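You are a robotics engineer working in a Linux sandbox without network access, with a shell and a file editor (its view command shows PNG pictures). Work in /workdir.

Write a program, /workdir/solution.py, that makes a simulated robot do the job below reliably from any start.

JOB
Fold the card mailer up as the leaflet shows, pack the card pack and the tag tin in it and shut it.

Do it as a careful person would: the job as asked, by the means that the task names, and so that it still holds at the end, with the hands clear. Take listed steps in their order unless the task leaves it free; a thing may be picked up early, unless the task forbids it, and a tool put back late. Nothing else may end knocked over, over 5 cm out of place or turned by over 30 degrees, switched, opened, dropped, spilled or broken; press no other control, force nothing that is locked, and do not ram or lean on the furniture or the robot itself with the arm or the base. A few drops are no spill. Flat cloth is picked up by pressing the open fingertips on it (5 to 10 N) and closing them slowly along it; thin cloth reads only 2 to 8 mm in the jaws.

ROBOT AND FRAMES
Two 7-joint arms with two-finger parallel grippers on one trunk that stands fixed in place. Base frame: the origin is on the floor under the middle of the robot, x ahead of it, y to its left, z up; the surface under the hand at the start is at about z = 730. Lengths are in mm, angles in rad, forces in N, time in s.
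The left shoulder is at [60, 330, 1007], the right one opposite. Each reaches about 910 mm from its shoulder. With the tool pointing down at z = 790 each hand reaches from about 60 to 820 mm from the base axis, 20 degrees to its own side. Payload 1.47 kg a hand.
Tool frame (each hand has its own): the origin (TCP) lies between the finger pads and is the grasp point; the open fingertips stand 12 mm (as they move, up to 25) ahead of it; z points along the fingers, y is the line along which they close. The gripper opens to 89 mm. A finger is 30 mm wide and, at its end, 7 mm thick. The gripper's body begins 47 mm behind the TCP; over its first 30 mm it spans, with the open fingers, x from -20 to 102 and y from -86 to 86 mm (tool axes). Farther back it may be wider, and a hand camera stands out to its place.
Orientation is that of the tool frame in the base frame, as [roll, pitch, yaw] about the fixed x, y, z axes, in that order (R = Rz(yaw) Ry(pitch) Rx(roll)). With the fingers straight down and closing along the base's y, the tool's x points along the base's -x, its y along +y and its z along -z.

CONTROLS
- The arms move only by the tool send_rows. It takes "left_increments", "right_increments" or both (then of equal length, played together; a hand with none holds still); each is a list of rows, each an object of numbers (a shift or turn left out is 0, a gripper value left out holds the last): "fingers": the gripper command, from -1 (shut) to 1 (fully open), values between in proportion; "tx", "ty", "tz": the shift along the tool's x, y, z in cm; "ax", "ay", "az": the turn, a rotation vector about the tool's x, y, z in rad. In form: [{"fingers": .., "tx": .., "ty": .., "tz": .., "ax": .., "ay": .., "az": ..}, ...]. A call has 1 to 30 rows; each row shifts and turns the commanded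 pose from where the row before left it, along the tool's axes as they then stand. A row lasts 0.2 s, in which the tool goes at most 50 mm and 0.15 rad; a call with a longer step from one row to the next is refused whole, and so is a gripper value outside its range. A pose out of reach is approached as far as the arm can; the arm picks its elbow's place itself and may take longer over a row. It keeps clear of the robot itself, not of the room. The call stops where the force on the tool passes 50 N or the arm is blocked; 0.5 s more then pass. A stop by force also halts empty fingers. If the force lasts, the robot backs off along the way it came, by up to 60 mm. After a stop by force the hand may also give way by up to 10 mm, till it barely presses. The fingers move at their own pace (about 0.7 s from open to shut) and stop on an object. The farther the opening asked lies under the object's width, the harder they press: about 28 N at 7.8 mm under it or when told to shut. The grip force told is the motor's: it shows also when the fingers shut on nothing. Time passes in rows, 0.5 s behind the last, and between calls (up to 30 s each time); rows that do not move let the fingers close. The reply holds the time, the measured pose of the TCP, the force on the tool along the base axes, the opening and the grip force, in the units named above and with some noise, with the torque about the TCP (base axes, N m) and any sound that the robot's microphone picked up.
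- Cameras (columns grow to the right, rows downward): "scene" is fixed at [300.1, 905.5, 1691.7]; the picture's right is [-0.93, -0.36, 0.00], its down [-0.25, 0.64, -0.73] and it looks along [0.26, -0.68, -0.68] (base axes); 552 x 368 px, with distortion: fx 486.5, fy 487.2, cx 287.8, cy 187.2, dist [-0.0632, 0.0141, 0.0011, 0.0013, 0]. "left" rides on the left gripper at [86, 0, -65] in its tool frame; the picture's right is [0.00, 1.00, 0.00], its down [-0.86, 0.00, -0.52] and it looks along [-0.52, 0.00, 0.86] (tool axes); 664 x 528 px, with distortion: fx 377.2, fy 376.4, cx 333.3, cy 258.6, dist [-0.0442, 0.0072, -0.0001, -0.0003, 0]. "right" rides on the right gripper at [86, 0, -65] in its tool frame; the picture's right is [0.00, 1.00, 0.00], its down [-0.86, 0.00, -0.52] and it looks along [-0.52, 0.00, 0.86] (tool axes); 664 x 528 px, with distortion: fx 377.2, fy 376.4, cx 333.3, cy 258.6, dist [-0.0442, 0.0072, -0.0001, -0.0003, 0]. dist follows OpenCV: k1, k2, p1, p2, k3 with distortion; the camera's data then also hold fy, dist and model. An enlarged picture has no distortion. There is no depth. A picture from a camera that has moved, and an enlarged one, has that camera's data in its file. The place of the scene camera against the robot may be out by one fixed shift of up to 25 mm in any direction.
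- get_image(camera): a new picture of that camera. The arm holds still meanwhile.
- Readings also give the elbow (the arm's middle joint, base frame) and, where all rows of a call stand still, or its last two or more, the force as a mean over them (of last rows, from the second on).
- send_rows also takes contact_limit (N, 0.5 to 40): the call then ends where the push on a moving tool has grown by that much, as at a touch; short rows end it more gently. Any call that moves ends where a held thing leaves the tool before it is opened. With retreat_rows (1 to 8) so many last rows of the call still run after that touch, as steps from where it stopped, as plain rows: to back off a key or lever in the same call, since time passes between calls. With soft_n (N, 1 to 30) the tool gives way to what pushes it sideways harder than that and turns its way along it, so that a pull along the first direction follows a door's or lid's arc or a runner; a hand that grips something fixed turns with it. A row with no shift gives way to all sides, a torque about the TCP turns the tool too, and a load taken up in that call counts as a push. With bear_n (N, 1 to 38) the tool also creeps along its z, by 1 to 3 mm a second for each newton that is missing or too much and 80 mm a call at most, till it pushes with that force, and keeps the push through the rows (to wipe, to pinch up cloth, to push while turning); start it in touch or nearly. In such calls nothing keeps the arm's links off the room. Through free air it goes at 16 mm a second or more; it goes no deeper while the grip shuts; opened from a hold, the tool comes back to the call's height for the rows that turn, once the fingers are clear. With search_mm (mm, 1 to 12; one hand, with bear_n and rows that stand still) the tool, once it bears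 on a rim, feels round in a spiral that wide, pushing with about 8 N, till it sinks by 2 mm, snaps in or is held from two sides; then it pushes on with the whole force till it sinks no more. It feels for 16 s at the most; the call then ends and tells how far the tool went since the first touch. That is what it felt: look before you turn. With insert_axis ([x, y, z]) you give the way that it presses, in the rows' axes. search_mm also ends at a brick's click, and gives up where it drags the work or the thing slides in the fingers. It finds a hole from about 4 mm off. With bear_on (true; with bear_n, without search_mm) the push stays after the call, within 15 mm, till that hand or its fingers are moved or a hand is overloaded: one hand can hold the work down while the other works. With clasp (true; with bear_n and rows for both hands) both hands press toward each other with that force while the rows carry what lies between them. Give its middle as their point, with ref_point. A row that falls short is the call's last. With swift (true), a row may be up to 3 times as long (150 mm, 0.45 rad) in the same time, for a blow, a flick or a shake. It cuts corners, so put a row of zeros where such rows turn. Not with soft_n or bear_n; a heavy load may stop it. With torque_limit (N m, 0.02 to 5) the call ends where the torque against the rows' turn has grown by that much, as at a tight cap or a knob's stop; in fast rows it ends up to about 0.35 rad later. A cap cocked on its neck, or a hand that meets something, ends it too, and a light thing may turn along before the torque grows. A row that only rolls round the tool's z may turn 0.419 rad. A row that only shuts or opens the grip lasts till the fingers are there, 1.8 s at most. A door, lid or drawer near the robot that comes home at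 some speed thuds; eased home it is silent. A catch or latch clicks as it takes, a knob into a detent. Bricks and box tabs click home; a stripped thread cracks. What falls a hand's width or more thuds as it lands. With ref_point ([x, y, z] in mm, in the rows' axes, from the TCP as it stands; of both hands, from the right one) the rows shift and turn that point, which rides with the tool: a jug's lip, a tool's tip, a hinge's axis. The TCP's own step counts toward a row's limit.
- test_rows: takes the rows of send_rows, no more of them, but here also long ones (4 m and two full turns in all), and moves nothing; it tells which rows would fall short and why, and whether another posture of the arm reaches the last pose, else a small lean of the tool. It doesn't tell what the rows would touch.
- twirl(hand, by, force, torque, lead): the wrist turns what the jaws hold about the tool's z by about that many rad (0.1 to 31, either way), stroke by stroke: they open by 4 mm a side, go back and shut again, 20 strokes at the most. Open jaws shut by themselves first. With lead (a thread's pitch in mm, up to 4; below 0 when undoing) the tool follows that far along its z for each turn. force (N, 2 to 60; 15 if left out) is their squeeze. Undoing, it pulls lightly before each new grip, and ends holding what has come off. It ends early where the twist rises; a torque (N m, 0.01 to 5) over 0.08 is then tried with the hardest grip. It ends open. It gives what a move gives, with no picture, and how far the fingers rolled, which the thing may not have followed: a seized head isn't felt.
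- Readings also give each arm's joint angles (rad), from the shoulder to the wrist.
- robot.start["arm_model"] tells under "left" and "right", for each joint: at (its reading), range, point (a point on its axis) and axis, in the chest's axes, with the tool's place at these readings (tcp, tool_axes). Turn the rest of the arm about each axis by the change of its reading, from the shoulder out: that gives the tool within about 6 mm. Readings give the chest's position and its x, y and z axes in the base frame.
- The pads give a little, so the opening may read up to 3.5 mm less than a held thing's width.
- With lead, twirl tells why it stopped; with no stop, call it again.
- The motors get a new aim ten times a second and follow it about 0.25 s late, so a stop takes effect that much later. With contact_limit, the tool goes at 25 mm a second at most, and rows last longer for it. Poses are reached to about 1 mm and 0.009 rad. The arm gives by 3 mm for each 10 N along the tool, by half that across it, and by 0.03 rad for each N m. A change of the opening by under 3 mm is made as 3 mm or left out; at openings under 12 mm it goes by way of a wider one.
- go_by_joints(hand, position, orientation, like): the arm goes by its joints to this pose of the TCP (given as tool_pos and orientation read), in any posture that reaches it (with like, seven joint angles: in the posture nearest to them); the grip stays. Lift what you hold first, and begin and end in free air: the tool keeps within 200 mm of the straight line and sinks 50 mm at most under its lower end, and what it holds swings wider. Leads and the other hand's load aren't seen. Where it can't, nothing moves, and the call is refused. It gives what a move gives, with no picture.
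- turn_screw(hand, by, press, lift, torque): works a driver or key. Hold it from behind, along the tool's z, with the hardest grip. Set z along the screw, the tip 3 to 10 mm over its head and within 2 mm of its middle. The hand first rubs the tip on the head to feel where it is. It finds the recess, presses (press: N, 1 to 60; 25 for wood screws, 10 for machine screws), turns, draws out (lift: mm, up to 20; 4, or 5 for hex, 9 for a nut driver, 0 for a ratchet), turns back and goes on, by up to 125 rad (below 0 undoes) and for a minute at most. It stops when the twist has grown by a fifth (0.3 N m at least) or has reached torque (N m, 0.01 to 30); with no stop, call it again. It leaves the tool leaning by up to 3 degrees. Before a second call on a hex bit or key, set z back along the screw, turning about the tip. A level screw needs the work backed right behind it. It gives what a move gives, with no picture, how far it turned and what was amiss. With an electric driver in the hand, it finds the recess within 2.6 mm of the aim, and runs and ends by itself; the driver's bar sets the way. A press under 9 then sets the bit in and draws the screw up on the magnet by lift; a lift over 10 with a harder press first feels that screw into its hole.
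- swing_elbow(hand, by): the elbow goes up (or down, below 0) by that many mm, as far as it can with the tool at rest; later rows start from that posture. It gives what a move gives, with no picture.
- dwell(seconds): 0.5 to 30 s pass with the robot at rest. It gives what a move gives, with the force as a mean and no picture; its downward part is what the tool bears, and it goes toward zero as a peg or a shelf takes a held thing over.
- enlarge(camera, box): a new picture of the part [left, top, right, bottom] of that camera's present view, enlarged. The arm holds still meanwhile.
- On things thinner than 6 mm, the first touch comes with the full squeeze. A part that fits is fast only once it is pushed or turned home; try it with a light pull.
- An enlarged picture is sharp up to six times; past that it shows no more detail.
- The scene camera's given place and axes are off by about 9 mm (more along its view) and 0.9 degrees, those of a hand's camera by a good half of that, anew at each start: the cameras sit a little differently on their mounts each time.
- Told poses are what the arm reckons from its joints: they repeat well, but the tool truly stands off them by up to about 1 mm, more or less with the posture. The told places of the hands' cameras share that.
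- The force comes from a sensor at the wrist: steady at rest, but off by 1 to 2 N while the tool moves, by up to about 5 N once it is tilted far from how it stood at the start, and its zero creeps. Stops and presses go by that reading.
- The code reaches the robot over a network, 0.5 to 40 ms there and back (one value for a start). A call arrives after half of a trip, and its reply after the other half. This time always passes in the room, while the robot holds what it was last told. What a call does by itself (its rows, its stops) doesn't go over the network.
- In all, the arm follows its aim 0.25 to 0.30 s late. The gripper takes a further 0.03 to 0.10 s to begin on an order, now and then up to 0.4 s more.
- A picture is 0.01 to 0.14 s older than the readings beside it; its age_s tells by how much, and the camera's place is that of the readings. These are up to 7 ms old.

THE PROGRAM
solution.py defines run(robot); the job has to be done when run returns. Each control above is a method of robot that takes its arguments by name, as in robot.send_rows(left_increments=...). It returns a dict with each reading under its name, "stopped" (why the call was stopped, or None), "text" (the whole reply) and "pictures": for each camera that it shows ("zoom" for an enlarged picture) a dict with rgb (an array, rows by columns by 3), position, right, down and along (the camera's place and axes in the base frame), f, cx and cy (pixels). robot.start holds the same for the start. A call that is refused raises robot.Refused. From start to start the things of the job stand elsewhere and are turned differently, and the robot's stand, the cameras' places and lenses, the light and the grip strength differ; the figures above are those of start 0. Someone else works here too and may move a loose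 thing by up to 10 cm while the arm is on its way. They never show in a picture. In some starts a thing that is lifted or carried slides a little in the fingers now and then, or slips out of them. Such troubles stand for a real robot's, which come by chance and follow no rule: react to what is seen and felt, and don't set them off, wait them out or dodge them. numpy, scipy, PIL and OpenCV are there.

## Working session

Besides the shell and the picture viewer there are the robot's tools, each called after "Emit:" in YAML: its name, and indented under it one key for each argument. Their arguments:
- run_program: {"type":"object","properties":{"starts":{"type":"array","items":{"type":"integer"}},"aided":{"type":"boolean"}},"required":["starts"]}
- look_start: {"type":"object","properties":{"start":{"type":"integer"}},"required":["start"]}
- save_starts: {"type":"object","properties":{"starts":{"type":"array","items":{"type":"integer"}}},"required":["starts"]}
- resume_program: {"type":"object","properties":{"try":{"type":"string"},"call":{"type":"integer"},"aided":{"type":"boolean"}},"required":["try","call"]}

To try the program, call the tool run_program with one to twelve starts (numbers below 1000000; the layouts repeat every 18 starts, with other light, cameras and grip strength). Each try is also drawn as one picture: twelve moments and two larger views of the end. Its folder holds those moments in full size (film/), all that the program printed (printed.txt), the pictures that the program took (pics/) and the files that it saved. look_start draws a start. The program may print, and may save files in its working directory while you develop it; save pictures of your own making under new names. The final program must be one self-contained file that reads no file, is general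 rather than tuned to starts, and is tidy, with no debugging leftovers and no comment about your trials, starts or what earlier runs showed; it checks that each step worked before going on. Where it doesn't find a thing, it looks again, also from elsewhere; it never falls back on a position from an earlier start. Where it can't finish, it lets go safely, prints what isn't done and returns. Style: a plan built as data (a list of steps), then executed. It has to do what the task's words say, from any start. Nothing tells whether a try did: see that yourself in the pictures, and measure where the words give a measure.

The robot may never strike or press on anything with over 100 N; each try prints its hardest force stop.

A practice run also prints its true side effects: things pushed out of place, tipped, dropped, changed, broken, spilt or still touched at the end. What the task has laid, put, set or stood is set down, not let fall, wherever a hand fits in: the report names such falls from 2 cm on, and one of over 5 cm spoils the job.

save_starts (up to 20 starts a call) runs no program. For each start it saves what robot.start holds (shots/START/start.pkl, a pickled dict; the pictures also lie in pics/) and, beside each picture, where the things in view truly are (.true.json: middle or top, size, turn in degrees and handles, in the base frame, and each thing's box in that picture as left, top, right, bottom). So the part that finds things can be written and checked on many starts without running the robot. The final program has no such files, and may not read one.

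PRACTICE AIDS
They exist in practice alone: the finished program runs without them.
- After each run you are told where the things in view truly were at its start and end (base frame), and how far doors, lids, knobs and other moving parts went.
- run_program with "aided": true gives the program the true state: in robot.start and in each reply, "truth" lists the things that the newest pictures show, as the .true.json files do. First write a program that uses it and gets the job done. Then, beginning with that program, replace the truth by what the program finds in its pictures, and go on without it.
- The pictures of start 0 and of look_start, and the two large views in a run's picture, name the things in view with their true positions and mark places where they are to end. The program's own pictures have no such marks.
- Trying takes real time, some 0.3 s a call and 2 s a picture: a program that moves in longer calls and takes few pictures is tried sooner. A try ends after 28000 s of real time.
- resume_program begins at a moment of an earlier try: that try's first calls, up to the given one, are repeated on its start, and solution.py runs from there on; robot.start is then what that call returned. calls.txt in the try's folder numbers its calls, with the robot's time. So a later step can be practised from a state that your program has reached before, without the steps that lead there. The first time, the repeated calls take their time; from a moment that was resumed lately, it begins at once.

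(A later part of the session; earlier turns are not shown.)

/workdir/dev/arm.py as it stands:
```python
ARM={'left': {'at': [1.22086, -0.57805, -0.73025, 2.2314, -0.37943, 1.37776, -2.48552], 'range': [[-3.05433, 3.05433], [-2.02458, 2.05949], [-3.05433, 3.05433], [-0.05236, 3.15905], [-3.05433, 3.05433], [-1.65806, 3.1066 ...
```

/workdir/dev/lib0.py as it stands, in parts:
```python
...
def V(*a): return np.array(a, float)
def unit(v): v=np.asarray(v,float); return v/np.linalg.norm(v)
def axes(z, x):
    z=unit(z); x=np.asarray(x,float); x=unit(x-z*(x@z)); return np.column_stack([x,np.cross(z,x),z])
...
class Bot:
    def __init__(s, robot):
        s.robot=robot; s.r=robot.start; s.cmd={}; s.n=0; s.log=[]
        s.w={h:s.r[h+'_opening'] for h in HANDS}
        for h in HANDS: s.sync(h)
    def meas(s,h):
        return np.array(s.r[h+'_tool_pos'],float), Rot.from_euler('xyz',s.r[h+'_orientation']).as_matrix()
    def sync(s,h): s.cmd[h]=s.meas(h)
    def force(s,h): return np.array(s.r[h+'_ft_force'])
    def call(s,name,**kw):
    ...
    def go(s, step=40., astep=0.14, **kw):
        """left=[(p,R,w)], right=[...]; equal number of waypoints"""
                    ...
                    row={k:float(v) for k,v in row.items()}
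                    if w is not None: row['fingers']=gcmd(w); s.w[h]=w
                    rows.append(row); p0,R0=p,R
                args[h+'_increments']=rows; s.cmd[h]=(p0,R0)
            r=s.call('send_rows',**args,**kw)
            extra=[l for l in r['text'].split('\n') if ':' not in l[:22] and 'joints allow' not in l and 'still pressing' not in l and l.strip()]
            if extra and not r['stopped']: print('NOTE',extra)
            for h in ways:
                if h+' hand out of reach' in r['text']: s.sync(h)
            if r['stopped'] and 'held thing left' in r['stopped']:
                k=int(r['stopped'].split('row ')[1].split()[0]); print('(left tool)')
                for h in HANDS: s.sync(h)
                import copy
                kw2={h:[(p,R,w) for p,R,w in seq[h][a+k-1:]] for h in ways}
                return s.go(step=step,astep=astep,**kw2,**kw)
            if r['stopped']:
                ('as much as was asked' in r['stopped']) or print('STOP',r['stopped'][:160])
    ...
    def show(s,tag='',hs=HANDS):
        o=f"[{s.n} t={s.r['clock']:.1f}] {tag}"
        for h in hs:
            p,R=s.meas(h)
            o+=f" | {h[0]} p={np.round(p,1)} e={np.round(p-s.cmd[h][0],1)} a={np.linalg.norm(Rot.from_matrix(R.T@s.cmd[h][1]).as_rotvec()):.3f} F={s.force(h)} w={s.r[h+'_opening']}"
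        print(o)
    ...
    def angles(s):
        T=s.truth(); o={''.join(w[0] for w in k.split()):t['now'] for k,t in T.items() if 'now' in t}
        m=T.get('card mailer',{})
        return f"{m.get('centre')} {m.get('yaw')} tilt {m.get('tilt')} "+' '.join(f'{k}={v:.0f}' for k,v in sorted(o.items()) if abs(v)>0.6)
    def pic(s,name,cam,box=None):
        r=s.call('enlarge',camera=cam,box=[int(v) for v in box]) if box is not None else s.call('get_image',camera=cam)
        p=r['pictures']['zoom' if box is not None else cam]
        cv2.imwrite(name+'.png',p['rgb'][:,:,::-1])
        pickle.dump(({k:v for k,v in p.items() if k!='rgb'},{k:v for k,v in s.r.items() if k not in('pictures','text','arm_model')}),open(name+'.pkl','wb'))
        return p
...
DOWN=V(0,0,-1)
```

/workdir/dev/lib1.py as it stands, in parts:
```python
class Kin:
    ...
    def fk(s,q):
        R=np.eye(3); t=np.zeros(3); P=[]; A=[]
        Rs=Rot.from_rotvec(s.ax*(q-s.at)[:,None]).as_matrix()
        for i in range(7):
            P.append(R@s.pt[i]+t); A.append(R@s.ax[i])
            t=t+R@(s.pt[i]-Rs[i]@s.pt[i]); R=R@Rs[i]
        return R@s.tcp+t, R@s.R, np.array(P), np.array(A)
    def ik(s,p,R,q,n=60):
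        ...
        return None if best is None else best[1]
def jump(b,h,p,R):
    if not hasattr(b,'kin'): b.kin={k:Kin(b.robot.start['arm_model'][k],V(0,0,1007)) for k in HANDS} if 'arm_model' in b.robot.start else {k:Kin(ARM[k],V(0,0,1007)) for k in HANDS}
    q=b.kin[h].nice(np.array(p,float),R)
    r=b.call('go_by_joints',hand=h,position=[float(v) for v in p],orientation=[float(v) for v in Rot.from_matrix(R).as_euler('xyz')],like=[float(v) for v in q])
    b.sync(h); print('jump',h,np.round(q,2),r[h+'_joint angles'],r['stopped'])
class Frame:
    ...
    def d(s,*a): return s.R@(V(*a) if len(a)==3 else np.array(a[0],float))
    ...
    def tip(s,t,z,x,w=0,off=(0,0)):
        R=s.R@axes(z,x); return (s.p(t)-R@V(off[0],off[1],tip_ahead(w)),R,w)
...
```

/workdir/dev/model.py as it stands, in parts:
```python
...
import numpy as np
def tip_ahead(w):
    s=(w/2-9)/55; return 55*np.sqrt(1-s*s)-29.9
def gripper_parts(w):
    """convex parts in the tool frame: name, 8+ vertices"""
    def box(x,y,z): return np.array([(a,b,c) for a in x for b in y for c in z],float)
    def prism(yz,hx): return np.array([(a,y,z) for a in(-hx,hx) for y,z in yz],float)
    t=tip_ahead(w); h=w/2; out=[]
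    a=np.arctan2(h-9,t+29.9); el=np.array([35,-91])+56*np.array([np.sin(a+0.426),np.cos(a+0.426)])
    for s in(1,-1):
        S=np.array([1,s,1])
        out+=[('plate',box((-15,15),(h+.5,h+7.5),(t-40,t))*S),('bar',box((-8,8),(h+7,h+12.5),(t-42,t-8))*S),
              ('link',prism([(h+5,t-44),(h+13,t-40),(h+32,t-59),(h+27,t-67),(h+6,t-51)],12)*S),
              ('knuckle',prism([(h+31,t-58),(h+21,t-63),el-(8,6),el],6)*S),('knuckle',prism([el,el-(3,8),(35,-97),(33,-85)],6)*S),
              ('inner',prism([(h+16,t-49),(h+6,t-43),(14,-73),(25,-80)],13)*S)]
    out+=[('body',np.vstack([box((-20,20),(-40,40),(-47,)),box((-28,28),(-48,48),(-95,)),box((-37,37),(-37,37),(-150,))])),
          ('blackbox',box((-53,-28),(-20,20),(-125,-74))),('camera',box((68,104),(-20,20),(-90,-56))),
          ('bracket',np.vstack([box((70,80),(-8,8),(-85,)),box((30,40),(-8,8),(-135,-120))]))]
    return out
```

View /tmp/a.png

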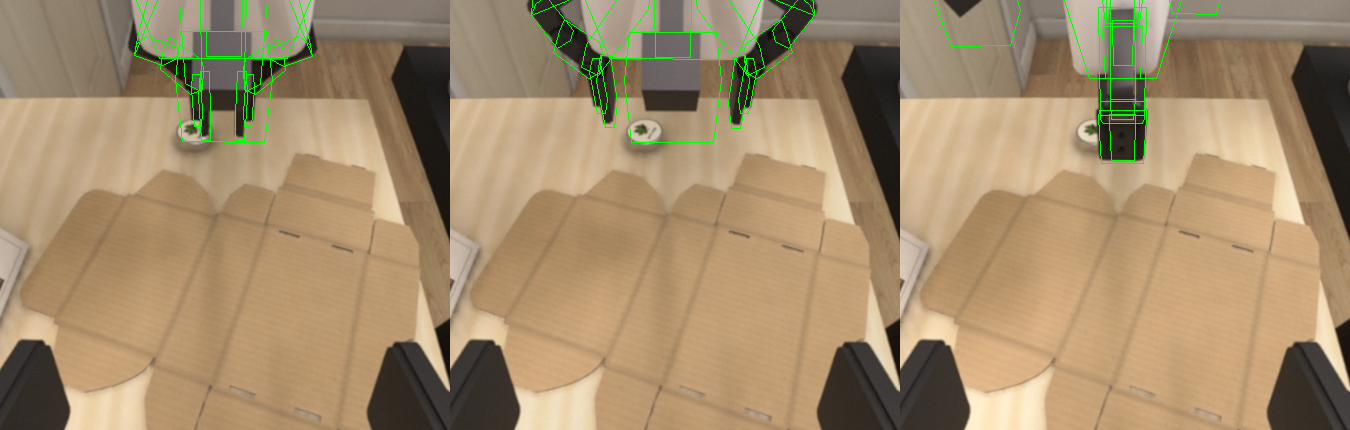

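```bash
cd /workdir; sed -i "s/('camera',box((68,104),(-20,20),(-90,-56)))/('camera',box((70,103),(-14,14),(-88,-57)))/" dev/model.py
cat >> dev/model.py <<'E'
def panels():
    """name, parent, hinge point, outward direction, outline, crease length"""
    def rect(x0,x1,y0,y1): return [(x0,y0),(x1,y0),(x1,y1),(x0,y1)]
    P=[('base',None,(0,0),None,rect(-103.2,103.2,-61.5,61.5),0),
       ('front','base',(0,-61.5),(0,-1),rect(-100,100,-124.5,-61.5),200),
       ('back','base',(0,61.5),(0,1),rect(-100,100,61.5,124.6),200),
       ('lid','back',(0,124.6),(0,1),rect(-92,92,124.6,244.5),185),
       ('tuck','lid',(0,244.5),(0,1),[(-87.5,244.5),(87.5,244.5),(87.5,283),(82,296),(70,301),(-70,301),(-82,296),(-87.5,283)],175)]
    ear=[(100,64.5),(157,66),(157,106.5),(132.5,120.8),(100,123)]
    wing=[(92,127),(106,131),(122,146),(146,178),(146,219),(92,237)]
    for n,s in(('r',1),('l',-1)):
        m=lambda p,t=1:[(s*x,t*y) for x,y in p]
        P+=[(n+'fear','front',(s*100,0),(s,0),m(ear,-1),58),(n+'bear','back',(s*100,0),(s,0),m(ear),58),
            (n+'wing','lid',(s*92,0),(s,0),m(wing),110),
            (n+'outer','base',(s*103.2,0),(s,0),m(rect(103.2,166.2,-63,63)),123),
            (n+'top',n+'outer',(s*166.2,0),(s,0),m(rect(166.2,172.6,-60,60)),120),
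            (n+'inner',n+'top',(s*172.6,0),(s,0),m([(172.6,-59),(233.9,-56),(233.9,56),(172.6,59)]),118)]
    return P
E
cat > dev/sim.py <<'E'
"""local stand-in for the robot: MuJoCo card + floating grippers, arms checked kinematically"""
import numpy as np, mujoco, cv2, sys, pickle
from scipy.spatial.transform import Rotation as Rot, Slerp
sys.path.insert(0,'/workdir/dev')
from model import *
from arm import ARM
exec(open('/workdir/dev/lib0.py').read().split('HANDS=')[0].replace('def tip_ahead','def _ta')); exec(open('/workdir/dev/lib1.py').read().split('def jump')[0])
HANDS=('left','right'); T2=1.35
def f(a,k=1e-3): return ' '.join(f'{v*k:.6g}' for v in np.ravel(a))
def build(o,yaw,edge,pack,tin,mu,mupad):
    meshes=[]
    def mesh(v,name,attr=''):
        meshes.append(f'<mesh name="m{len(meshes)}" vertex="{f(v)}"/>'); return f'<geom name="{name}.{len(meshes)}" type="mesh" mesh="m{len(meshes)-1}" {attr}/>'
    def box(x,y,z,name,attr=''):
        meshes.append(''); lo,hi=np.array([x,y,z],float).T
        return f'<geom name="{name}.{len(meshes)}" type="box" pos="{f((lo+hi)/2)}" size="{f(abs(hi-lo)/2)}" {attr}/>'
    P=panels(); card=f'density="148" friction="{mu}" contype="1" conaffinity="15"'
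    def body(p):
        n,par,h,e,out,L=p; out=np.array(out,float); zz=(-T2,T2)
        if n=='base':
            g=box((-94.5,94.5),(-61.5,61.5),zz,n,card)
            for s in(1,-1):
                g+=box((s*99.5,s*103.2),(-61.5,61.5),zz,n,card)
                for y in((-61.5,-46),(-20,20),(46,61.5)): g+=box((s*94.5,s*99.5),y,zz,n,card)
        elif len(out)==4 and n[1:]!='inner': g=box(out[[0,2],0],out[[0,2],1],zz,n,card)
        else: g=mesh([(x,y,z) for x,y in out for z in zz],n,card)
        if n[1:]=='inner':
            for y in((23,42),(-42,-23)): g+=box((e[0]*233.9,e[0]*236.2),y,(-1.1,1.1),n+'tab',card)
        j='<freejoint name="box"/>' if par is None else f'<joint name="{n}" pos="{f((*h,0))}" axis="{f(np.cross((*e,0),(0,0,1)),1)}" armature="2e-5" damping="0.004" frictionloss="{8e-5*L}" solreffriction="0.004 1" solimpfriction="0.999 0.999 0.001" range="-150 177"/>'
        at=f'pos="{f((o[0],o[1],730+T2))}" euler="0 0 {yaw}"' if par is None else ''
        return f'<body name="{n}" {at}>{j}{g}'+''.join(body(q) for q in P if q[1]==n)+'</body>'
    B=body(P[0]); G=''; EQ=''; AC=''
    for k,h in enumerate(HANDS):
        c=f'mass="0" friction="{mu}" contype="{2<<k}" conaffinity="{15-(2<<k)}"'; H=h[0].upper()+'_'
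        parts=gripper_parts(88.9); g=''.join(mesh(v,H+n,c) for n,v in parts[12:])
        for i,s in enumerate((1,-1)):
            pp=parts[6*i:6*i+6]; t=tip_ahead(88.9); hw=44.45; I='<inertial pos="0 0 0" mass="0.03" diaginertia="2e-5 2e-5 2e-5"/>'
            J=lambda n,y,z:f'<joint name="{H}{n}{i}" pos="{f((0,s*y,z))}" axis="{s} 0 0" armature="0.003" damping="0.05"/>'
            plate=[(x,s*y,z) for y,r in((hw+2,0),(hw+5.5,0),(hw+7.5,2)) for x,z in((-15,t-40),(15,t-40),(15,t-3),(12,t-r),(-12,t-r),(-15,t-3))]
            fg=mesh(plate,H+'plate',c)+box((-14.5,14.5),(s*(hw+.4),s*(hw+2)),(t-39,t-.2),H+'pad',c.replace(f'friction="{mu}"',f'friction="{mupad}"'))+mesh(pp[1][1],H+'bar',c)+mesh(pp[2][1],H+'link',c)
            g+=f'<body gravcomp="1">{I}{J("k",35,-90.9)}{mesh(pp[3][1],H+"knuckle",c)}{mesh(pp[4][1],H+"knuckle",c)}<body gravcomp="1">{I}{J("f",70.45,t-61)}{fg}</body></body><body gravcomp="1">{I}{J("i",20,-76)}{mesh(pp[5][1],H+"inner",c)}</body>'
            for n,sg in(('k',1),('f',-1),('i',1)):
                if (n,i)!=('k',0): EQ+=f'<joint joint1="{H}{n}{i}" joint2="{H}k0" polycoef="0 {sg} 0 0 0" solref="0.004 1" solimp="0.99 0.99 0.001"/>'
        G+=f'<body name="{h}_m" mocap="true" pos="0.4 {0.3-0.6*k} 1"/><body name="{h}" pos="0.4 {0.3-0.6*k} 1" gravcomp="1"><freejoint name="{h}"/><inertial pos="0 0 0" mass="1" diaginertia="0.01 0.01 0.01"/>{g}</body>'
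        EQ+=f'<weld body1="{h}_m" body2="{h}" solref="-1100 -45" solimp="0.5 0.5 0.001" torquescale="2"/>'
        AC+=f'<position joint="{H}k0" kp="45" kv="0.5" forcerange="-3 3"/>'
    ob='contype="8" conaffinity="15" friction="0.5"'
    xml=f'''<mujoco><option timestep="0.002" integrator="implicitfast" cone="elliptic" impratio="20"><flag multiccd="enable"/></option><compiler boundinertia="1e-9"/>
<default><geom solref="0.005 1" solimp="0.98 0.995 0.001"/></default><asset>{"".join(meshes)}</asset><worldbody>
<geom name="table" type="box" pos="{f((edge+350,0,710))}" size="0.35 0.7 0.02" friction="0.45" priority="1" contype="8" conaffinity="15"/>{B}{G}
<body name="pack" pos="{f((pack[0],pack[1],739))}" euler="0 0 {pack[2]}"><freejoint/><geom name="pack" type="box" size="0.048 0.027 0.009" mass="0.07" {ob}/></body>
<body name="tin" pos="{f((tin[0],tin[1],739))}"><freejoint/><geom name="tin" type="cylinder" size="0.026 0.009" mass="0.03" {ob}/></body>
</worldbody><equality>{EQ}</equality><actuator>{AC}</actuator></mujoco>'''
    return mujoco.MjModel.from_xml_string(xml)
def segdist(a,b,c,d):
    t=np.linspace(0,1,12)[:,None]; return np.linalg.norm((a+(b-a)*t)[:,None]-(c+(d-c)*t)[None],axis=2).min()
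class Refused(Exception): pass
class Sim:
    Refused=Refused
    def __init__(s,o=(460,0),yaw=-90,edge=310,pack=(540,400,0),tin=(560,-300),mu=0.5,mupad=0.9):
        s.m=m=build(o,yaw,edge,pack,tin,mu,mupad); s.d=d=mujoco.MjData(m); s.edge=edge
        P=panels()[1:]; s.names=[p[0] for p in P]; s.L=np.array([p[5] for p in P])
        s.j=np.array([m.joint(n).id for n in s.names]); s.qa=m.jnt_qposadr[s.j]; s.mx=np.zeros(len(P)); s.rest=np.zeros(len(P))
        s.kin={h:Kin(ARM[h],V(0,0,1007)) for h in HANDS}; s.cmd={}; s.q={}; s.w={h:88.9 for h in HANDS}; s.wn=dict(s.w)
        s.gn=[m.geom(i).name.split('.')[0] for i in range(m.ngeom)]; s.touch={}; s.lint={}; s.frames=[]; s.film=None; s.n=0
        for k,h in enumerate(HANDS):
            p,R=V(430,180-360*k,1040),axes((0,0,-1),(-1,0,0)); s.cmd[h]=(p,R); s.q[h]=s.kin[h].ik(p,R,ARM[h]['at'])[0]
            a=m.joint(h).qposadr[0]; d.qpos[a:a+3]=p/1e3; d.qpos[a+3:a+7]=Rot.from_matrix(R).as_quat(scalar_first=True)
        s.play({},0.1); s.start=s.reply(); s.start['arm_model']=ARM
    def save(s,name): pickle.dump({k:v for k,v in s.__dict__.items() if k not in('kin','frames')},open(f'/tmp/sim_{name}.pkl','wb'))
    def load(s,name): s.__dict__.update(pickle.load(open(f'/tmp/sim_{name}.pkl','rb'))); s.start=s.reply(); s.start['arm_model']=ARM; s.touch={}; s.lint={}
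    def angles(s): return dict(zip(s.names,np.degrees(s.d.qpos[s.qa])))
    def crease(s):
        a=np.degrees(s.d.qpos[s.qa]); s.mx=np.maximum(s.mx,abs(a)); sb=np.interp(s.mx,[0,29,140,160,172,180],[15,15,73,76,81,83])
        s.rest=np.clip(s.rest,a-sb,a+sb); s.m.jnt_stiffness[s.j]=1.27e-3*s.L/np.radians(sb); s.m.qpos_spring[s.qa]=np.radians(s.rest)
    def forces(s):
        F={h:np.zeros(3) for h in HANDS}; c6=np.zeros(6); pair={}
        for i in range(s.d.ncon):
            c=s.d.contact[i]; a,b=s.gn[c.geom1],s.gn[c.geom2]
            if '_' not in a+b: continue
            mujoco.mj_contactForce(s.m,s.d,i,c6); fw=c6[:3]@c.frame.reshape(3,3)
            for n,sg in((a,-1),(b,1)):
                if n[1]=='_': F['left' if n[0]=='L' else 'right']+=sg*fw
            k=a+'>'+b if a[1]=='_' else b+'>'+a; pair[k]=pair.get(k,0)+c6[0]
        for k,v in pair.items():
            if v>0.05: s.touch[k]=max(s.touch.get(k,0),v)
        return F
    def meas(s,h): b=s.d.body(h); return b.xpos*1e3, b.xmat.reshape(3,3).copy()
    def opening(s,h): return 2*(9+55*np.sin(0.7005-s.d.joint(h[0].upper()+'_k0').qpos[0]))
    def play(s,to,T,stop=None):
        n=int(round(T/0.02)); fr=dict(s.cmd); rv={h:Rot.from_matrix(fr[h][1].T@to[h][1]).as_rotvec() for h in to}
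        for i in range(1,n+1):
            for k,h in enumerate(HANDS):
                if h in to: s.cmd[h]=(fr[h][0]+(to[h][0]-fr[h][0])*i/n, fr[h][1]@Rot.from_rotvec(rv[h]*i/n).as_matrix())
                if h in to or s.d.time==0: s.d.mocap_pos[k]=s.cmd[h][0]/1e3; s.d.mocap_quat[k]=Rot.from_matrix(s.cmd[h][1]).as_quat(scalar_first=True)
                s.wn[h]+=np.clip(s.w[h]-s.wn[h],-2.5,2.5); s.d.ctrl[k]=0.7005-np.arcsin(((s.wn[h] if s.wn[h]>0.1 else -5)/2-9)/55)
            s.crease(); mujoco.mj_step(s.m,s.d,10)
            if s.film and s.d.time>=s.film[0]: s.film[0]=s.d.time+s.film[1]; s.frames.append(s.draw())
            if i%5==0 or stop:
                F=s.forces()
                if max(np.linalg.norm(v) for v in F.values())>50: return 'stopped: force over 50 N'
                if stop and stop(F): return 'stopped: as much as was asked'
    def low(s,k,v): s.lint[k]=min(s.lint.get(k,1e9),v)
    def check(s,hs):
        seg={}
        for h in HANDS:
            K=s.kin[h]
            if h in hs:
                q,e=K.ik(*s.cmd[h],s.q[h],n=15); s.low(h[0]+'.jump',-abs(q-s.q[h]).max()*10); s.q[h]=q
                if e>3e-3: s.low(h[0]+'.REACH',-e*300)
                mg=np.minimum(q-K.rng[:,0],K.rng[:,1]-q); s.low(f'{h[0]}.J{mg.argmin()+1}',mg.min()*10)
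            p,R,P,A=K.fk(s.q[h]); z=R[:,2]; W=P[4]; fl=p-150*z
            seg[h]=[(P[1],P[3],55),(P[3],W,48),(W,p-247*z,45),(p-247*z,fl,42),(fl,p-80*z,45)]
            if h in hs:
                s.low(h[0]+'.table',min(min(a[2],b[2])-r for a,b,r in seg[h][1:4])-730)
                pts=np.vstack([v for n,v in gripper_parts(s.wn[h])])@R.T+p
                s.low(h[0]+'.platform',np.maximum(pts[:,0]-165,pts[:,2]-745).min()+30)
                s.low(h[0]+'.leaflet',min(((s.edge+450-b[0])*0.85+(b[2]-730)*0.5-r) for a,b,r in seg[h]))
                lid=s.d.body('tuck'); tp=np.array([(x,y,0) for x in(-87,-40,0,40,87) for y in(250,300)])@lid.xmat.reshape(3,3).T+lid.xpos*1e3
                s.low(h[0]+'.lid',min(segdist(a,b,t,t)-r for a,b,r in seg[h][1:4] for t in tp)+20)
        s.low('arms',min(segdist(a,b,c,d)-r-t for a,b,r in seg['left'][:4] for c,d,t in seg['right'])); s.seg=seg
    def reply(s,stopped=None):
        r=dict(clock=s.d.time,stopped=stopped,text=stopped or '',pictures={}); F=s.forces()
        for h in HANDS:
            p,R=s.meas(h); r.update({h+'_tool_pos':list(p),h+'_orientation':list(Rot.from_matrix(R).as_euler('xyz')),h+'_ft_force':list(np.round(F[h],1)),h+'_opening':max(0,s.opening(h)),h+'_joint angles':list(s.q[h])})
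        b=s.d.body('base'); R=b.xmat.reshape(3,3); r['sim']=dict(o=b.xpos*1e3,yaw=np.degrees(np.arctan2(R[1,0],R[0,0])),tilt=np.degrees(np.arccos(min(1,R[2,2]))),angles=s.angles(),edge=s.edge,pack=(s.d.body('pack').xpos*1e3,np.degrees(np.arctan2(s.d.body('pack').xmat[3],s.d.body('pack').xmat[0]))),tin=s.d.body('tin').xpos*1e3)
        return r
    def send_rows(s,left_increments=None,right_increments=None,contact_limit=None,**kw):
        assert not kw,kw
        rows={h:r for h,r in zip(HANDS,(left_increments,right_increments)) if r}; N=len(next(iter(rows.values()))); assert 1<=N<=30; F0=s.forces(); why=None
        stop=(lambda F:any(np.linalg.norm(F[h]-F0[h])>contact_limit for h in rows)) if contact_limit else None
        for i in range(N):
            to={}; T=0.2
            for h,rr in rows.items():
                r=rr[i]; t=V(*[r.get(k,0) for k in('tx','ty','tz')])*10; a=V(*[r.get(k,0) for k in('ax','ay','az')])
                assert np.linalg.norm(t)<=50.01 and np.linalg.norm(a)<=(0.1501 if abs(a[:2]).max()>1e-9 or t.any() else 0.419),(t,a)
                p,R=s.cmd[h]; to[h]=(p+R@t,R@Rot.from_rotvec(a).as_matrix())
                if contact_limit: T=max(T,np.linalg.norm(t)/25)
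                if 'fingers' in r:
                    s.w[h]=(r['fingers']+1)*44.45
                    if not t.any() and not a.any(): T=max(T,abs(s.w[h]-s.wn[h])/125)
            why=s.play(to,T,stop); s.check(rows)
            if why:
                why+=f' in row {i+1} '
                for h in rows: s.cmd[h]=s.meas(h)
                break
        s.play({h:s.cmd[h] for h in rows},0.4); s.n+=1
        return s.reply(why)
    def go_by_joints(s,hand,position,orientation,like=None):
        K=s.kin[hand]; q1,e=K.ik(V(*position),Rot.from_euler('xyz',orientation).as_matrix(),like or s.q[hand]); q0=s.q[hand].copy()
        if e>2e-3: raise Refused('out of reach')
        n=int(abs(q1-q0).max()/0.15)+3
        for i in range(1,n+1):
            s.q[hand]=q0+(q1-q0)*i/n; why=s.play({hand:K.fk(s.q[hand])[:2]},0.1); s.check([hand])
        s.play({},0.4); return s.reply(why)
    def dwell(s,seconds): s.play({},seconds); return s.reply()
    def report(s):
        t=' '.join(f'{k}:{v:.0f}' for k,v in s.touch.items()); l=' '.join(f'{k}={v:.0f}' for k,v in s.lint.items() if (v<(-5 if 'jump' in k else 8 if '.J' in k else 30))); s.touch={}; s.lint={}
        return t+(' !! '+l if l else '')
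    view=(35,30,1.0,(0,0,60))
    def draw(s,view=None):
        az,el,sc,c=view or s.view; b=s.d.body('base'); c=V(b.xpos[0]*1e3+c[1],b.xpos[1]*1e3-c[0],730+c[2]); az,el=np.radians([az,el])
        al=V(np.cos(az)*np.cos(el),np.sin(az)*np.cos(el),-np.sin(el)); ri=V(np.sin(az),-np.cos(az),0); dn=np.cross(al,ri); W,H=400,300
        from scipy.spatial import ConvexHull
        im=np.full((H,W,3),245,np.uint8); Z=np.full((H,W),1e9); m,d=s.m,s.d; yy,xx=np.mgrid[:H,:W]
        for g in range(m.ngeom):
            n=s.gn[g]; z=m.geom_size[g]
            if m.geom_type[g]==7: i=m.geom_dataid[g]; v=m.mesh_vert[m.mesh_vertadr[i]:m.mesh_vertadr[i]+m.mesh_vertnum[i]]
            elif m.geom_type[g]==6: v=np.array([(a,b,e) for a in(-1,1) for b in(-1,1) for e in(-1,1)])*z
            else: v=np.array([(z[0]*np.cos(a),z[0]*np.sin(a),e*z[1]) for a in np.arange(12)*np.pi/6 for e in(-1,1)])
            v=(v@d.geom_xmat[g].reshape(3,3).T+d.geom_xpos[g])*1e3-c; u=np.stack([v@ri*sc+W/2,v@dn*sc+H/2,v@al*sc],1); Hh=ConvexHull(u)
            col=V(200,120,60) if n[:2]=='L_' else V(70,70,200) if n[:2]=='R_' else V(225,225,225) if n=='table' else V(90,190,90) if n in('pack','tin') else V(110,170,215)*(0.85 if 'ear' in n or 'wing' in n or 'inner' in n or n=='tuck' else 1)
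            for t,e in zip(Hh.simplices,Hh.equations):
                if e[2]>-1e-3: continue
                k=np.zeros((H,W),np.uint8); cv2.fillConvexPoly(k,np.round(u[t,:2]*4).astype(np.int32),1,shift=2); k=k>0
                zz=np.clip(-(e[0]*xx[k]+e[1]*yy[k]+e[3])/e[2],u[t,2].min(),u[t,2].max()); ok=zz<Z[k]; iy,ix=yy[k][ok],xx[k][ok]; Z[iy,ix]=zz[ok]
                im[iy,ix]=col*(0.55+0.45*abs(e[:3]@unit((0.4,0.6,0.7))))
        cv2.putText(im,f'{d.time:.1f}',(3,14),0,0.5,(0,0,0),1); return im
    def sheet(s,name='/tmp/a.png',n=9,cols=3):
        fr=s.frames if len(s.frames)<=n else [s.frames[int(i)] for i in np.linspace(0,len(s.frames)-1,n)]
        fr=fr+[fr[0]*0]*(-len(fr)%cols); cv2.imwrite(name,np.vstack([np.hstack(fr[i:i+cols]) for i in range(0,len(fr),cols)]))
E
cat > /tmp/t.py <<'E'
import sys,time; sys.path.insert(0,'/workdir/dev')
from sim import *
exec(open('/workdir/dev/lib0.py').read()); exec(open('/workdir/dev/lib1.py').read())
t=time.time(); S=Sim(); b=Bot(S); F=Frame((460,0),-90)
P=F.tip((0,0,100),DOWN,(0,1,0),60); jump(b,'left',P[0],P[1])
for z in (5,2,0,-2,-4):
    b.go(left=F.tip((0,0,z),DOWN,(0,1,0),60),step=10); b.show(z,['left'])
b.go(left=F.tip((0,3,-4),DOWN,(0,1,0),60),step=10); b.show(z,['left'])
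print(S.report(),time.time()-t,S.d.time)
S.frames=[S.draw(),S.draw((0,5,1.5,(0,0,60))),S.draw((90,89,0.6,(0,60,0)))]; S.sheet()
E
python3 /tmp/t.py
```

```text
jump left [ 0.71  0.3  -0.02  2.01  0.01  0.83  0.68] [np.float64(0.7073905754315879), np.float64(0.3020146643584498), np.float64(-0.01894890695445728), np.float64(2.0077887127914202), np.float64(0.007680576284285312), np.float64(0.8316391550888209), np.float64(0.6840546374499383)] None
[2 t=5.3] 5 | l p=[460.    0.  755.9] e=[0. 0. 0.] a=0.000 F=[0. 0. 0.] w=60.00000289370432
[3 t=5.9] 2 | l p=[460.    0.  753.6] e=[0.  0.  0.7] a=0.000 F=[0.  0.  1.8] w=60.00822612771209
[4 t=6.5] 0 | l p=[460.    0.  753.6] e=[0.  0.  2.7] a=0.000 F=[0.  0.  6.9] w=60.03494499585511
[5 t=7.1] -2 | l p=[460.    0.  753.6] e=[0.  0.  4.7] a=0.000 F=[ 0.  0. 12.] w=60.08015730888799
[6 t=7.7] -4 | l p=[460.    0.  753.6] e=[0.  0.  6.6] a=0.000 F=[ 0.   0.  17.1] w=60.14228856190886
[7 t=8.3] -4 | l p=[460.3   0.  753.5] e=[-2.7  0.   6.6] a=0.002 F=[-7.  -0.  15.1] w=60.40108424808282
L_plate>base:19 !! l.J7=7 0.8105931282043457 8.299999999999441
```

View /tmp/a.png

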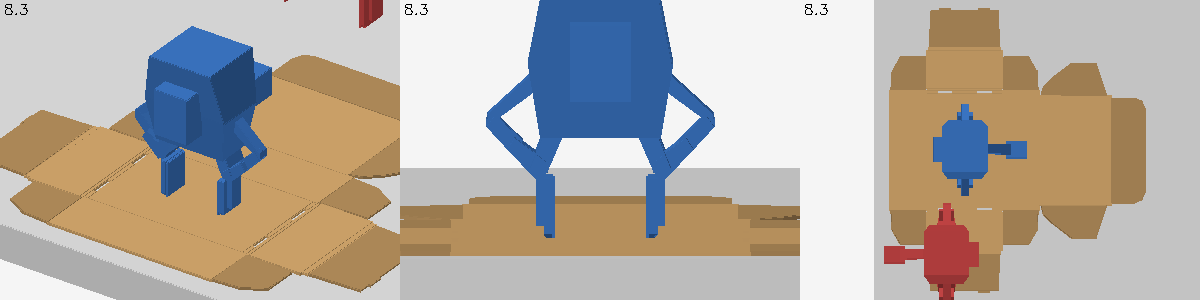

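```bash
cd /workdir; cat > dev/core.py <<'E'
import numpy as np
import cv2
from scipy.spatial.transform import Rotation

HANDS = ("left", "right")
TABLE_Z = 730.0
OPEN = 88.9                      # widest opening of the jaws
CARD = 2.8                       # thickness of the card
X, Y, Z = np.eye(3)


class Unfinished(Exception):
    """The job cannot go on; the text says what is not done."""


def vec(*a):
    return np.array(a, float)


def unit(v):
    v = np.asarray(v, float)
    return v / np.linalg.norm(v)


def cos(deg):
    return np.cos(np.radians(deg))


def sin(deg):
    return np.sin(np.radians(deg))


def turn(axis, deg):
    return Rotation.from_rotvec(unit(axis) * np.radians(deg)).as_matrix()


def wrap(deg):
    return (deg + 180.0) % 360.0 - 180.0


def sweep(a, b, step):
    """Values from a to b, both included, at most step apart."""
    return np.linspace(a, b, int(np.ceil(abs(b - a) / step)) + 1)


def tool_axes(fingers, camera):
    """Orientation with the fingers along one direction and the camera toward another."""
    z = unit(fingers)
    x = unit(np.asarray(camera, float) - z * (z @ camera))
    return np.column_stack([x, np.cross(z, x), z])


def tip_ahead(opening):
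    """How far the fingertips stand ahead of the TCP at this opening."""
    return np.sqrt(55.0 ** 2 - (opening / 2 - 9.0) ** 2) - 29.9


class Frame:
    """A place on the table. For the mailer: x to its right, y toward its lid."""

    def __init__(self, x, y, yaw):
        self.origin, self.yaw, self.axes = vec(x, y, TABLE_Z), yaw, turn(Z, yaw)

    def world(self, p):
        return self.origin + np.asarray(p, float) @ self.axes.T

    def local(self, p):
        return (np.asarray(p, float) - self.origin) @ self.axes

    def pose(self, point, fingers, camera, opening=0.0, offset=(0, 0, 0)):
        """Hand pose that puts the fingertips' middle, moved by offset (tool axes), at point."""
        axes = self.axes @ tool_axes(fingers, camera)
        return self.world(point) - axes @ (vec(*offset) + Z * tip_ahead(opening)), axes, opening

    def pad_pose(self, point, fingers, camera, opening, side, depth=0.0):
        """Hand pose that puts the pad lying toward side at point, depth behind its tip."""
        sign = np.sign(tool_axes(fingers, camera)[:, 1] @ side)
        return self.pose(point, fingers, camera, opening, (0, sign * (opening / 2 + 0.5), -depth))

    def push_pose(self, point, fingers, camera, toward):
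        """Hand pose whose shut fingertips touch, at point, a face that lies toward a direction."""
        n = unit(toward) @ tool_axes(fingers, camera)
        corner = vec(12 * np.clip(n[0] * 8, -1, 1), 4.5 * np.clip(n[1] * 8, -1, 1), -3) + 3 * n
        return self.pose(point, fingers, camera, 0.0, corner)


def shifted(pose, by):
    return (pose[0] + by,) + tuple(pose[1:])


def backed(pose, mm):
    """The same pose, drawn back along the fingers."""
    return shifted(pose, -mm * pose[1][:, 2])


class Kinematics:
    """One arm's joint model, to choose a posture that stays far from its limits."""

    def __init__(self, model, chest):
        self.at, self.range = np.array(model["at"]), np.array(model["range"])
        self.points = np.array(model["point"]) + chest
        self.axes = np.array([unit(a) for a in model["axis"]])
        self.tcp = np.array(model["tcp"]) + chest
        self.tool = Rotation.from_matrix(np.array(model["tool_axes"]).T).as_matrix()

    def forward(self, q):
        rot, shift, points, axes = np.eye(3), np.zeros(3), [], []
        turns = Rotation.from_rotvec(self.axes * (q - self.at)[:, None]).as_matrix()
        for point, axis, joint in zip(self.points, self.axes, turns):
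            points.append(rot @ point + shift)
            axes.append(rot @ axis)
            shift, rot = shift + rot @ (point - joint @ point), rot @ joint
        return rot @ self.tcp + shift, rot @ self.tool, np.array(points), np.array(axes)

    def solve(self, position, axes, q):
        for _ in range(60):
            p, rot, points, joint_axes = self.forward(q)
            miss = np.r_[(position - p) / 300, Rotation.from_matrix(axes @ rot.T).as_rotvec()]
            if np.linalg.norm(miss) < 5e-4:
                return (q + np.pi) % (2 * np.pi) - np.pi
            jac = np.vstack([np.cross(joint_axes, p - points).T / 300, joint_axes.T])
            step = jac.T @ np.linalg.solve(jac @ jac.T + 1e-3 * np.eye(6), miss)
            q = q + step * min(1.0, 0.3 / np.abs(step).max())
        return None

    def posture(self, position, axes):
        """Joint angles for a pose with the elbow up, or None."""
        def cost(q):
            room = np.minimum(q - self.range[:, 0], self.range[:, 1] - q).min()
            return q[2] ** 2 + 0.3 * q[4] ** 2 + 20 * max(0.0, 0.35 - room)
        seeds = [vec(a, 0, 0, 1.8, 0, 1.3, b) for a in (-0.3, 0.3, 0.9) for b in (-2, 0, 2)]
        found = [q for q in (self.solve(position, axes, q) for q in seeds) if q is not None]
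        return min(found, key=cost, default=None)


class Arms:
    """Moves the hands through poses (position, axes, opening) given in the base frame."""

    def __init__(self, robot):
        self.robot, self.reply = robot, robot.start
        chest = np.array(robot.start["chest position"])
        self.model = {h: Kinematics(robot.start["arm_model"][h], chest) for h in HANDS}
        self.aim = {h: self.measured(h) for h in HANDS}

    def call(self, control, **arguments):
        reply = getattr(self.robot, control)(**arguments)
        if "left_tool_pos" in reply:
            self.reply = reply
        return reply

    def measured(self, hand):
        axes = Rotation.from_euler("xyz", self.reply[hand + "_orientation"]).as_matrix()
        return np.array(self.reply[hand + "_tool_pos"], float), axes, self.opening(hand)

    def opening(self, hand):
        return self.reply[hand + "_opening"]

    def force(self, hand):
        return np.array(self.reply[hand + "_ft_force"], float)

    def resync(self, hand):
        self.aim[hand] = self.measured(hand)[:2] + (self.aim[hand][2],)

    def _split(self, ways, step, angle):
        """Cuts the hands' ways into an equal number of short steps."""
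        now, steps = {h: self.aim[h] for h in ways}, {h: [] for h in ways}
        for k in range(max(len(way) for way in ways.values())):
            to = {h: way[min(k, len(way) - 1)] for h, way in ways.items()}
            spin = {h: Rotation.from_matrix(now[h][1].T @ to[h][1]).as_rotvec() for h in ways}
            count = max(max(np.linalg.norm(to[h][0] - now[h][0]) / step, np.linalg.norm(spin[h]) / angle,
                            abs(to[h][2] - now[h][2]) / 22 * (np.linalg.norm(to[h][0] - now[h][0]) > 0), 1) for h in ways)
            count = int(np.ceil(count - 1e-6))
            for h in ways:
                for t in np.arange(1, count + 1) / count:
                    steps[h].append((now[h][0] + t * (to[h][0] - now[h][0]),
                                     now[h][1] @ Rotation.from_rotvec(t * spin[h]).as_matrix(),
                                     now[h][2] + t * (to[h][2] - now[h][2])))
            now = to
        return steps

    def _rows(self, hand, steps):
        rows, last = [], self.aim[hand]
        for pose in steps:
            shift = last[1].T @ (pose[0] - last[0]) / 10
            spin = Rotation.from_matrix(last[1].T @ pose[1]).as_rotvec()
            values = [*shift, *spin, np.clip(2 * pose[2] / OPEN - 1, -1, 1)]
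            rows.append(dict(zip(("tx", "ty", "tz", "ax", "ay", "az", "fingers"), map(float, values))))
            last = pose
        self.aim[hand] = last
        return rows

    def move(self, ways, step=45.0, angle=0.145, **options):
        """Plays {hand: [poses]} together. Returns why it ended early, or None."""
        steps = self._split(ways, step, angle)
        while any(steps.values()):
            rows = {h + "_increments": self._rows(h, steps[h][:30]) for h in ways}
            reply = self.call("send_rows", **rows, **options)
            why = reply["stopped"]
            short = [h for h in ways if h + " hand out of reach" in reply["text"]]
            for hand in (ways if why else short):
                self.resync(hand)
            if why and "held thing left" in why:
                done = int(why.split("row ")[1].split()[0])
                steps = self._split({h: steps[h][done - 1:] for h in ways}, 45.0, 0.145)
            elif why or short:
                return why or "out of reach"
            else:
                steps = {h: steps[h][30:] for h in ways}
        return None

    def go(self, hand, *poses, **options):
        why = self.move({hand: poses}, **options)
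        if why and "contact_limit" not in options:
            raise Unfinished(f"the {hand} hand was stopped ({why})")
        return why

    def grip(self, hand, opening):
        self.go(hand, self.aim[hand][:2] + (opening,))

    def jump(self, hand, pose):
        """Goes by the joints to a pose in free air, arriving in a good posture."""
        joints = self.model[hand].posture(pose[0], pose[1])
        if joints is None:
            raise Unfinished(f"the {hand} hand cannot reach {np.round(pose[0])}")
        angles = Rotation.from_matrix(pose[1]).as_euler("xyz")
        reply = self.call("go_by_joints", hand=hand, position=pose[0].tolist(),
                          orientation=angles.tolist(), like=joints.tolist())
        self.resync(hand)
        if reply["stopped"]:
            raise Unfinished(f"the {hand} hand was stopped ({reply['stopped']})")

    def press(self, hand, pose, newtons):
        """Sets the fingertips down at pose and presses straight down with about this force."""
        self.go(hand, shifted(pose, 12 * Z))
        free = self.force(hand)[2]
        self.go(hand, shifted(pose, -0.2 * newtons * Z), step=6)
        missing = newtons - (self.force(hand)[2] - free)
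        if abs(missing) > 0.15 * newtons:
            self.go(hand, shifted(self.aim[hand], -Z * np.clip(missing / 3.3, -6, 6)), step=4)
E
cat > dev/steps1.py <<'E'


HALF_X, HALF_Y, WALL = 103.2, 61.5, 63.0
SIDE = {"right": 1, "left": -1}


def panel(out, deg):
    """Direction and inner normal of a panel that lay along out and is folded up by deg."""
    return out * cos(deg) + Z * sin(deg), Z * cos(deg) - out * sin(deg)


class Job:
    def __init__(self, robot):
        self.arms = Arms(robot)

    def base_hold(self, lean=0.0, height=CARD):
        return self.box.pose((-45, -22, height), Y * sin(lean) - Z * cos(lean), -Y, 80, (15 * (lean > 0), 0, 0))

    def on_wing(self, deg, depth=24.0, out=0.0):
        """The right hand's lower pad under the tip of the right wing, the lid raised by deg."""
        along, normal = panel(Y, deg)
        dip, pitch = np.interp(deg, (10, 70), (38, 8)), np.interp(deg, (15, 80), (0, 30))
        fingers = (-X * cos(pitch) - along * sin(pitch)) * cos(dip) - normal * sin(dip)
        point = vec(146 + out, HALF_Y, 0) + 137 * along
        return self.box.pad_pose(point, fingers, np.cross(fingers, np.cross(along * cos(pitch) - X * sin(pitch), fingers)), OPEN, -normal, depth)

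    def lift_back(self):
        arms, box = self.arms, self.box
        tip = lambda z: box.pose((-10, -116, z), -Z, -Y, 60)
        ready = self.on_wing(10, out=45)
        arms.jump("left", tip(60))
        arms.jump("right", shifted(ready, 70 * Z))
        arms.move({"left": [tip(12)], "right": [ready]})
        arms.go("left", tip(CARD - 8), step=4); self.note('seesaw')
        arms.go("right", self.on_wing(10), step=20); self.note('under')
        arms.go("left", tip(8), step=4)
        arms.go("left", tip(25), self.base_hold(18, 25)); self.note('released')
        arms.press("left", self.base_hold(18), 32); self.note('held')
        arms.go("right", *[self.on_wing(a) for a in sweep(10, 120, 10)]); self.note('A1')
        arms.go("right", *[self.on_wing(a) for a in sweep(120, 45, 10)], self.on_wing(45, out=70)); self.note('A1 rel')

    def on_front(self, deg, lean, x=60.0):
        """The right hand's outer pad behind the front wall, which is raised by deg."""
        along, normal = panel(-Y, deg)
        tilt = np.interp(deg, (0, 20, 50, 100, 160), (28, 45, 46, 25, 15))
        down = Y * sin(tilt) - Z * cos(tilt)
        fingers, camera = down * cos(lean) - X * sin(lean), -X * cos(lean) - down * sin(lean)
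        face = vec(x, -HALF_Y, CARD / 2) - normal * CARD / 2
        tip = face + WALL * along + 17 * down if deg + tilt < 90 else face + 46 * along
        return self.box.pad_pose(tip - down * (12 * sin(lean) + 3 * (cos(lean) - 1)), fingers, camera, 26, -Y - Z)

    def lift_front(self):
        arms, box = self.arms, self.box
        arms.go("right", shifted(arms.aim["right"], box.axes @ vec(40, -60, 60)))
        start = shifted(self.on_front(0, 30), box.axes @ vec(0, -8, 0))
        arms.jump("right", shifted(start, box.axes @ vec(60, 0, 110)))
        depth = self.base_hold(18)[0][2] - arms.aim["left"][0][2]
        arms.move({"left": [self.base_hold(2, CARD - depth)], "right": [shifted(start, box.axes @ vec(0, 0, 60))]}); self.note('upright')
        arms.go("right", shifted(start, box.axes @ vec(0, -5, 10)), start); self.note('beside')
        arms.go("right", *[self.on_front(a, 30) for a in sweep(0, 100, 5)]); self.note('B1')
        arms.go("right", *[self.on_front(a, 30) for a in sweep(100, 35, 10)], shifted(self.on_front(35, 30), box.axes @ vec(0, -22, 10)), shifted(self.on_front(35, 30), box.axes @ vec(30, -30, 90))); self.note('B1 rel')
E
cat > dev/loc.py <<'E'
import sys,time; sys.path.insert(0,'/workdir/dev')
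import sim as SM, numpy as np
def load(*files):
    g={}
    for f in files: exec(compile(open('/workdir/dev/'+f).read(),f,'exec'),g)
    return g
def make(g,S,quiet=False):
    S.start['chest position']=[0,0,1007]
    J=g['Job'](S)
    def note(tag):
        r=S.reply(); m=r['sim']; F=J.box
        d=F.local(m['o']); a=' '.join(f'{k}={v:.0f}' for k,v in m['angles'].items() if abs(v)>1.5)
        fo=' '.join(h[0]+str(np.round(F.axes.T@r[h+'_ft_force']).astype(int)) for h in SM.HANDS if np.linalg.norm(r[h+'_ft_force'])>0.5)
        rep=S.report()
        if not quiet or '!!' in rep: print(f"{r['clock']:.0f} {tag}: d={d[0]:.0f},{d[1]:.0f},{(m['yaw']-F.yaw+180)%360-180:.1f} t={m['tilt']:.0f} {a} {fo} | {rep}")
        if S.shots: S.frames.append(S.draw())
    def look(err=(0,0,0)):
        m=S.reply()['sim']; J.box=g['Frame'](m['o'][0]+err[0],m['o'][1]+err[1],m['yaw']+err[2])
    S.shots=False; J.note=note; J.look=look; look()
    return J
E
cat > /tmp/t.py <<'E'
from loc import *
g=load('core.py','steps1.py')
S=SM.Sim(o=(395,0),edge=310); J=make(g,S); S.shots=True; S.view=(50,25,0.8,(40,30,70))
try:
    J.lift_back(); J.lift_front(); S.save('B1')
finally: S.sheet(n=12,cols=4)
E
PYTHONPATH=dev python3 /tmp/t.py
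```

```text
Traceback (most recent call last):
  File "/tmp/t.py", line 1, in <module>
    from loc import *
  File "/workdir/dev/loc.py", line 2, in <module>
    import sim as SM, numpy as np
  File "/workdir/dev/sim.py", line 2, in <module>
    import numpy as np, mujoco, cv2, sys, pickle
ModuleNotFoundError: No module named 'cv2'
```

```bash
cd /workdir; echo $PYTHONPATH; cat > dev/r <<'E'
#!/bin/bash
PYTHONPATH=/workdir/dev:$PYTHONPATH PYTHONDONTWRITEBYTECODE=1 python3 "$@"
E
chmod +x dev/r; dev/r /tmp/t.py
```

```text
5 seesaw: d=-0,-4,0.0 t=16 front=-4 back=-2 l[0 0 4] | L_plate>front:4 L_pad>front:5 !! l.J7=6 l.J4=6 r.J7=4
6 under: d=-0,-4,0.0 t=16 front=-4 back=-2 l[0 0 4] | L_pad>front:4
9 released: d=-0,-1,0.0 t=4   | L_pad>front:5 R_pad>rwing:0 !! l.J4=6
11 held: d=-0,0,0.2 t=0 back=6 lid=3 rwing=5 l[ 0  2 28] r[ 0  0 -1] | R_pad>rwing:1 L_pad>base:28 !! l.J4=6
16 A1: d=-0,-0,0.2 t=0 back=107 lid=7 rwing=35 l[ 0  1 27] r[0 4 2] | L_pad>base:31 R_pad>rwing:7 L_blackbox>lid:7 !! r.jump=-61 r.J4=2 r.J7=-0
21 A1 rel: d=-0,-0,0.2 t=0 back=51 rwing=18 l[ 0  1 27] | L_pad>base:28 L_blackbox>lid:3 R_pad>rwing:4 !! r.jump=-61 r.J4=2 r.J7=-1
27 upright: d=-0,-0,0.2 t=0 back=51 rwing=17 l[ 0  0 27] | L_pad>base:27 L_plate>base:27 !! r.J4=-31 r.platform=-82 l.J4=7
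28 beside: d=-0,-0,0.2 t=0 back=51 rwing=17 l[ 0  0 27] r[ 0 -8 14] | L_plate>base:27 R_pad>front:15 !! r.jump=-62 r.J4=0
32 B1: d=-1,1,0.7 t=0 front=95 back=50 rwing=17 l[ 0  2 27] r[-1 -5  5] | L_plate>base:29 R_pad>front:15 !! r.J4=1
35 B1 rel: d=-1,1,0.7 t=0 front=48 back=50 rwing=17 l[ 0  2 27] | L_plate>base:27 R_pad>front:6 !! r.jump=-62 r.J4=-30
```

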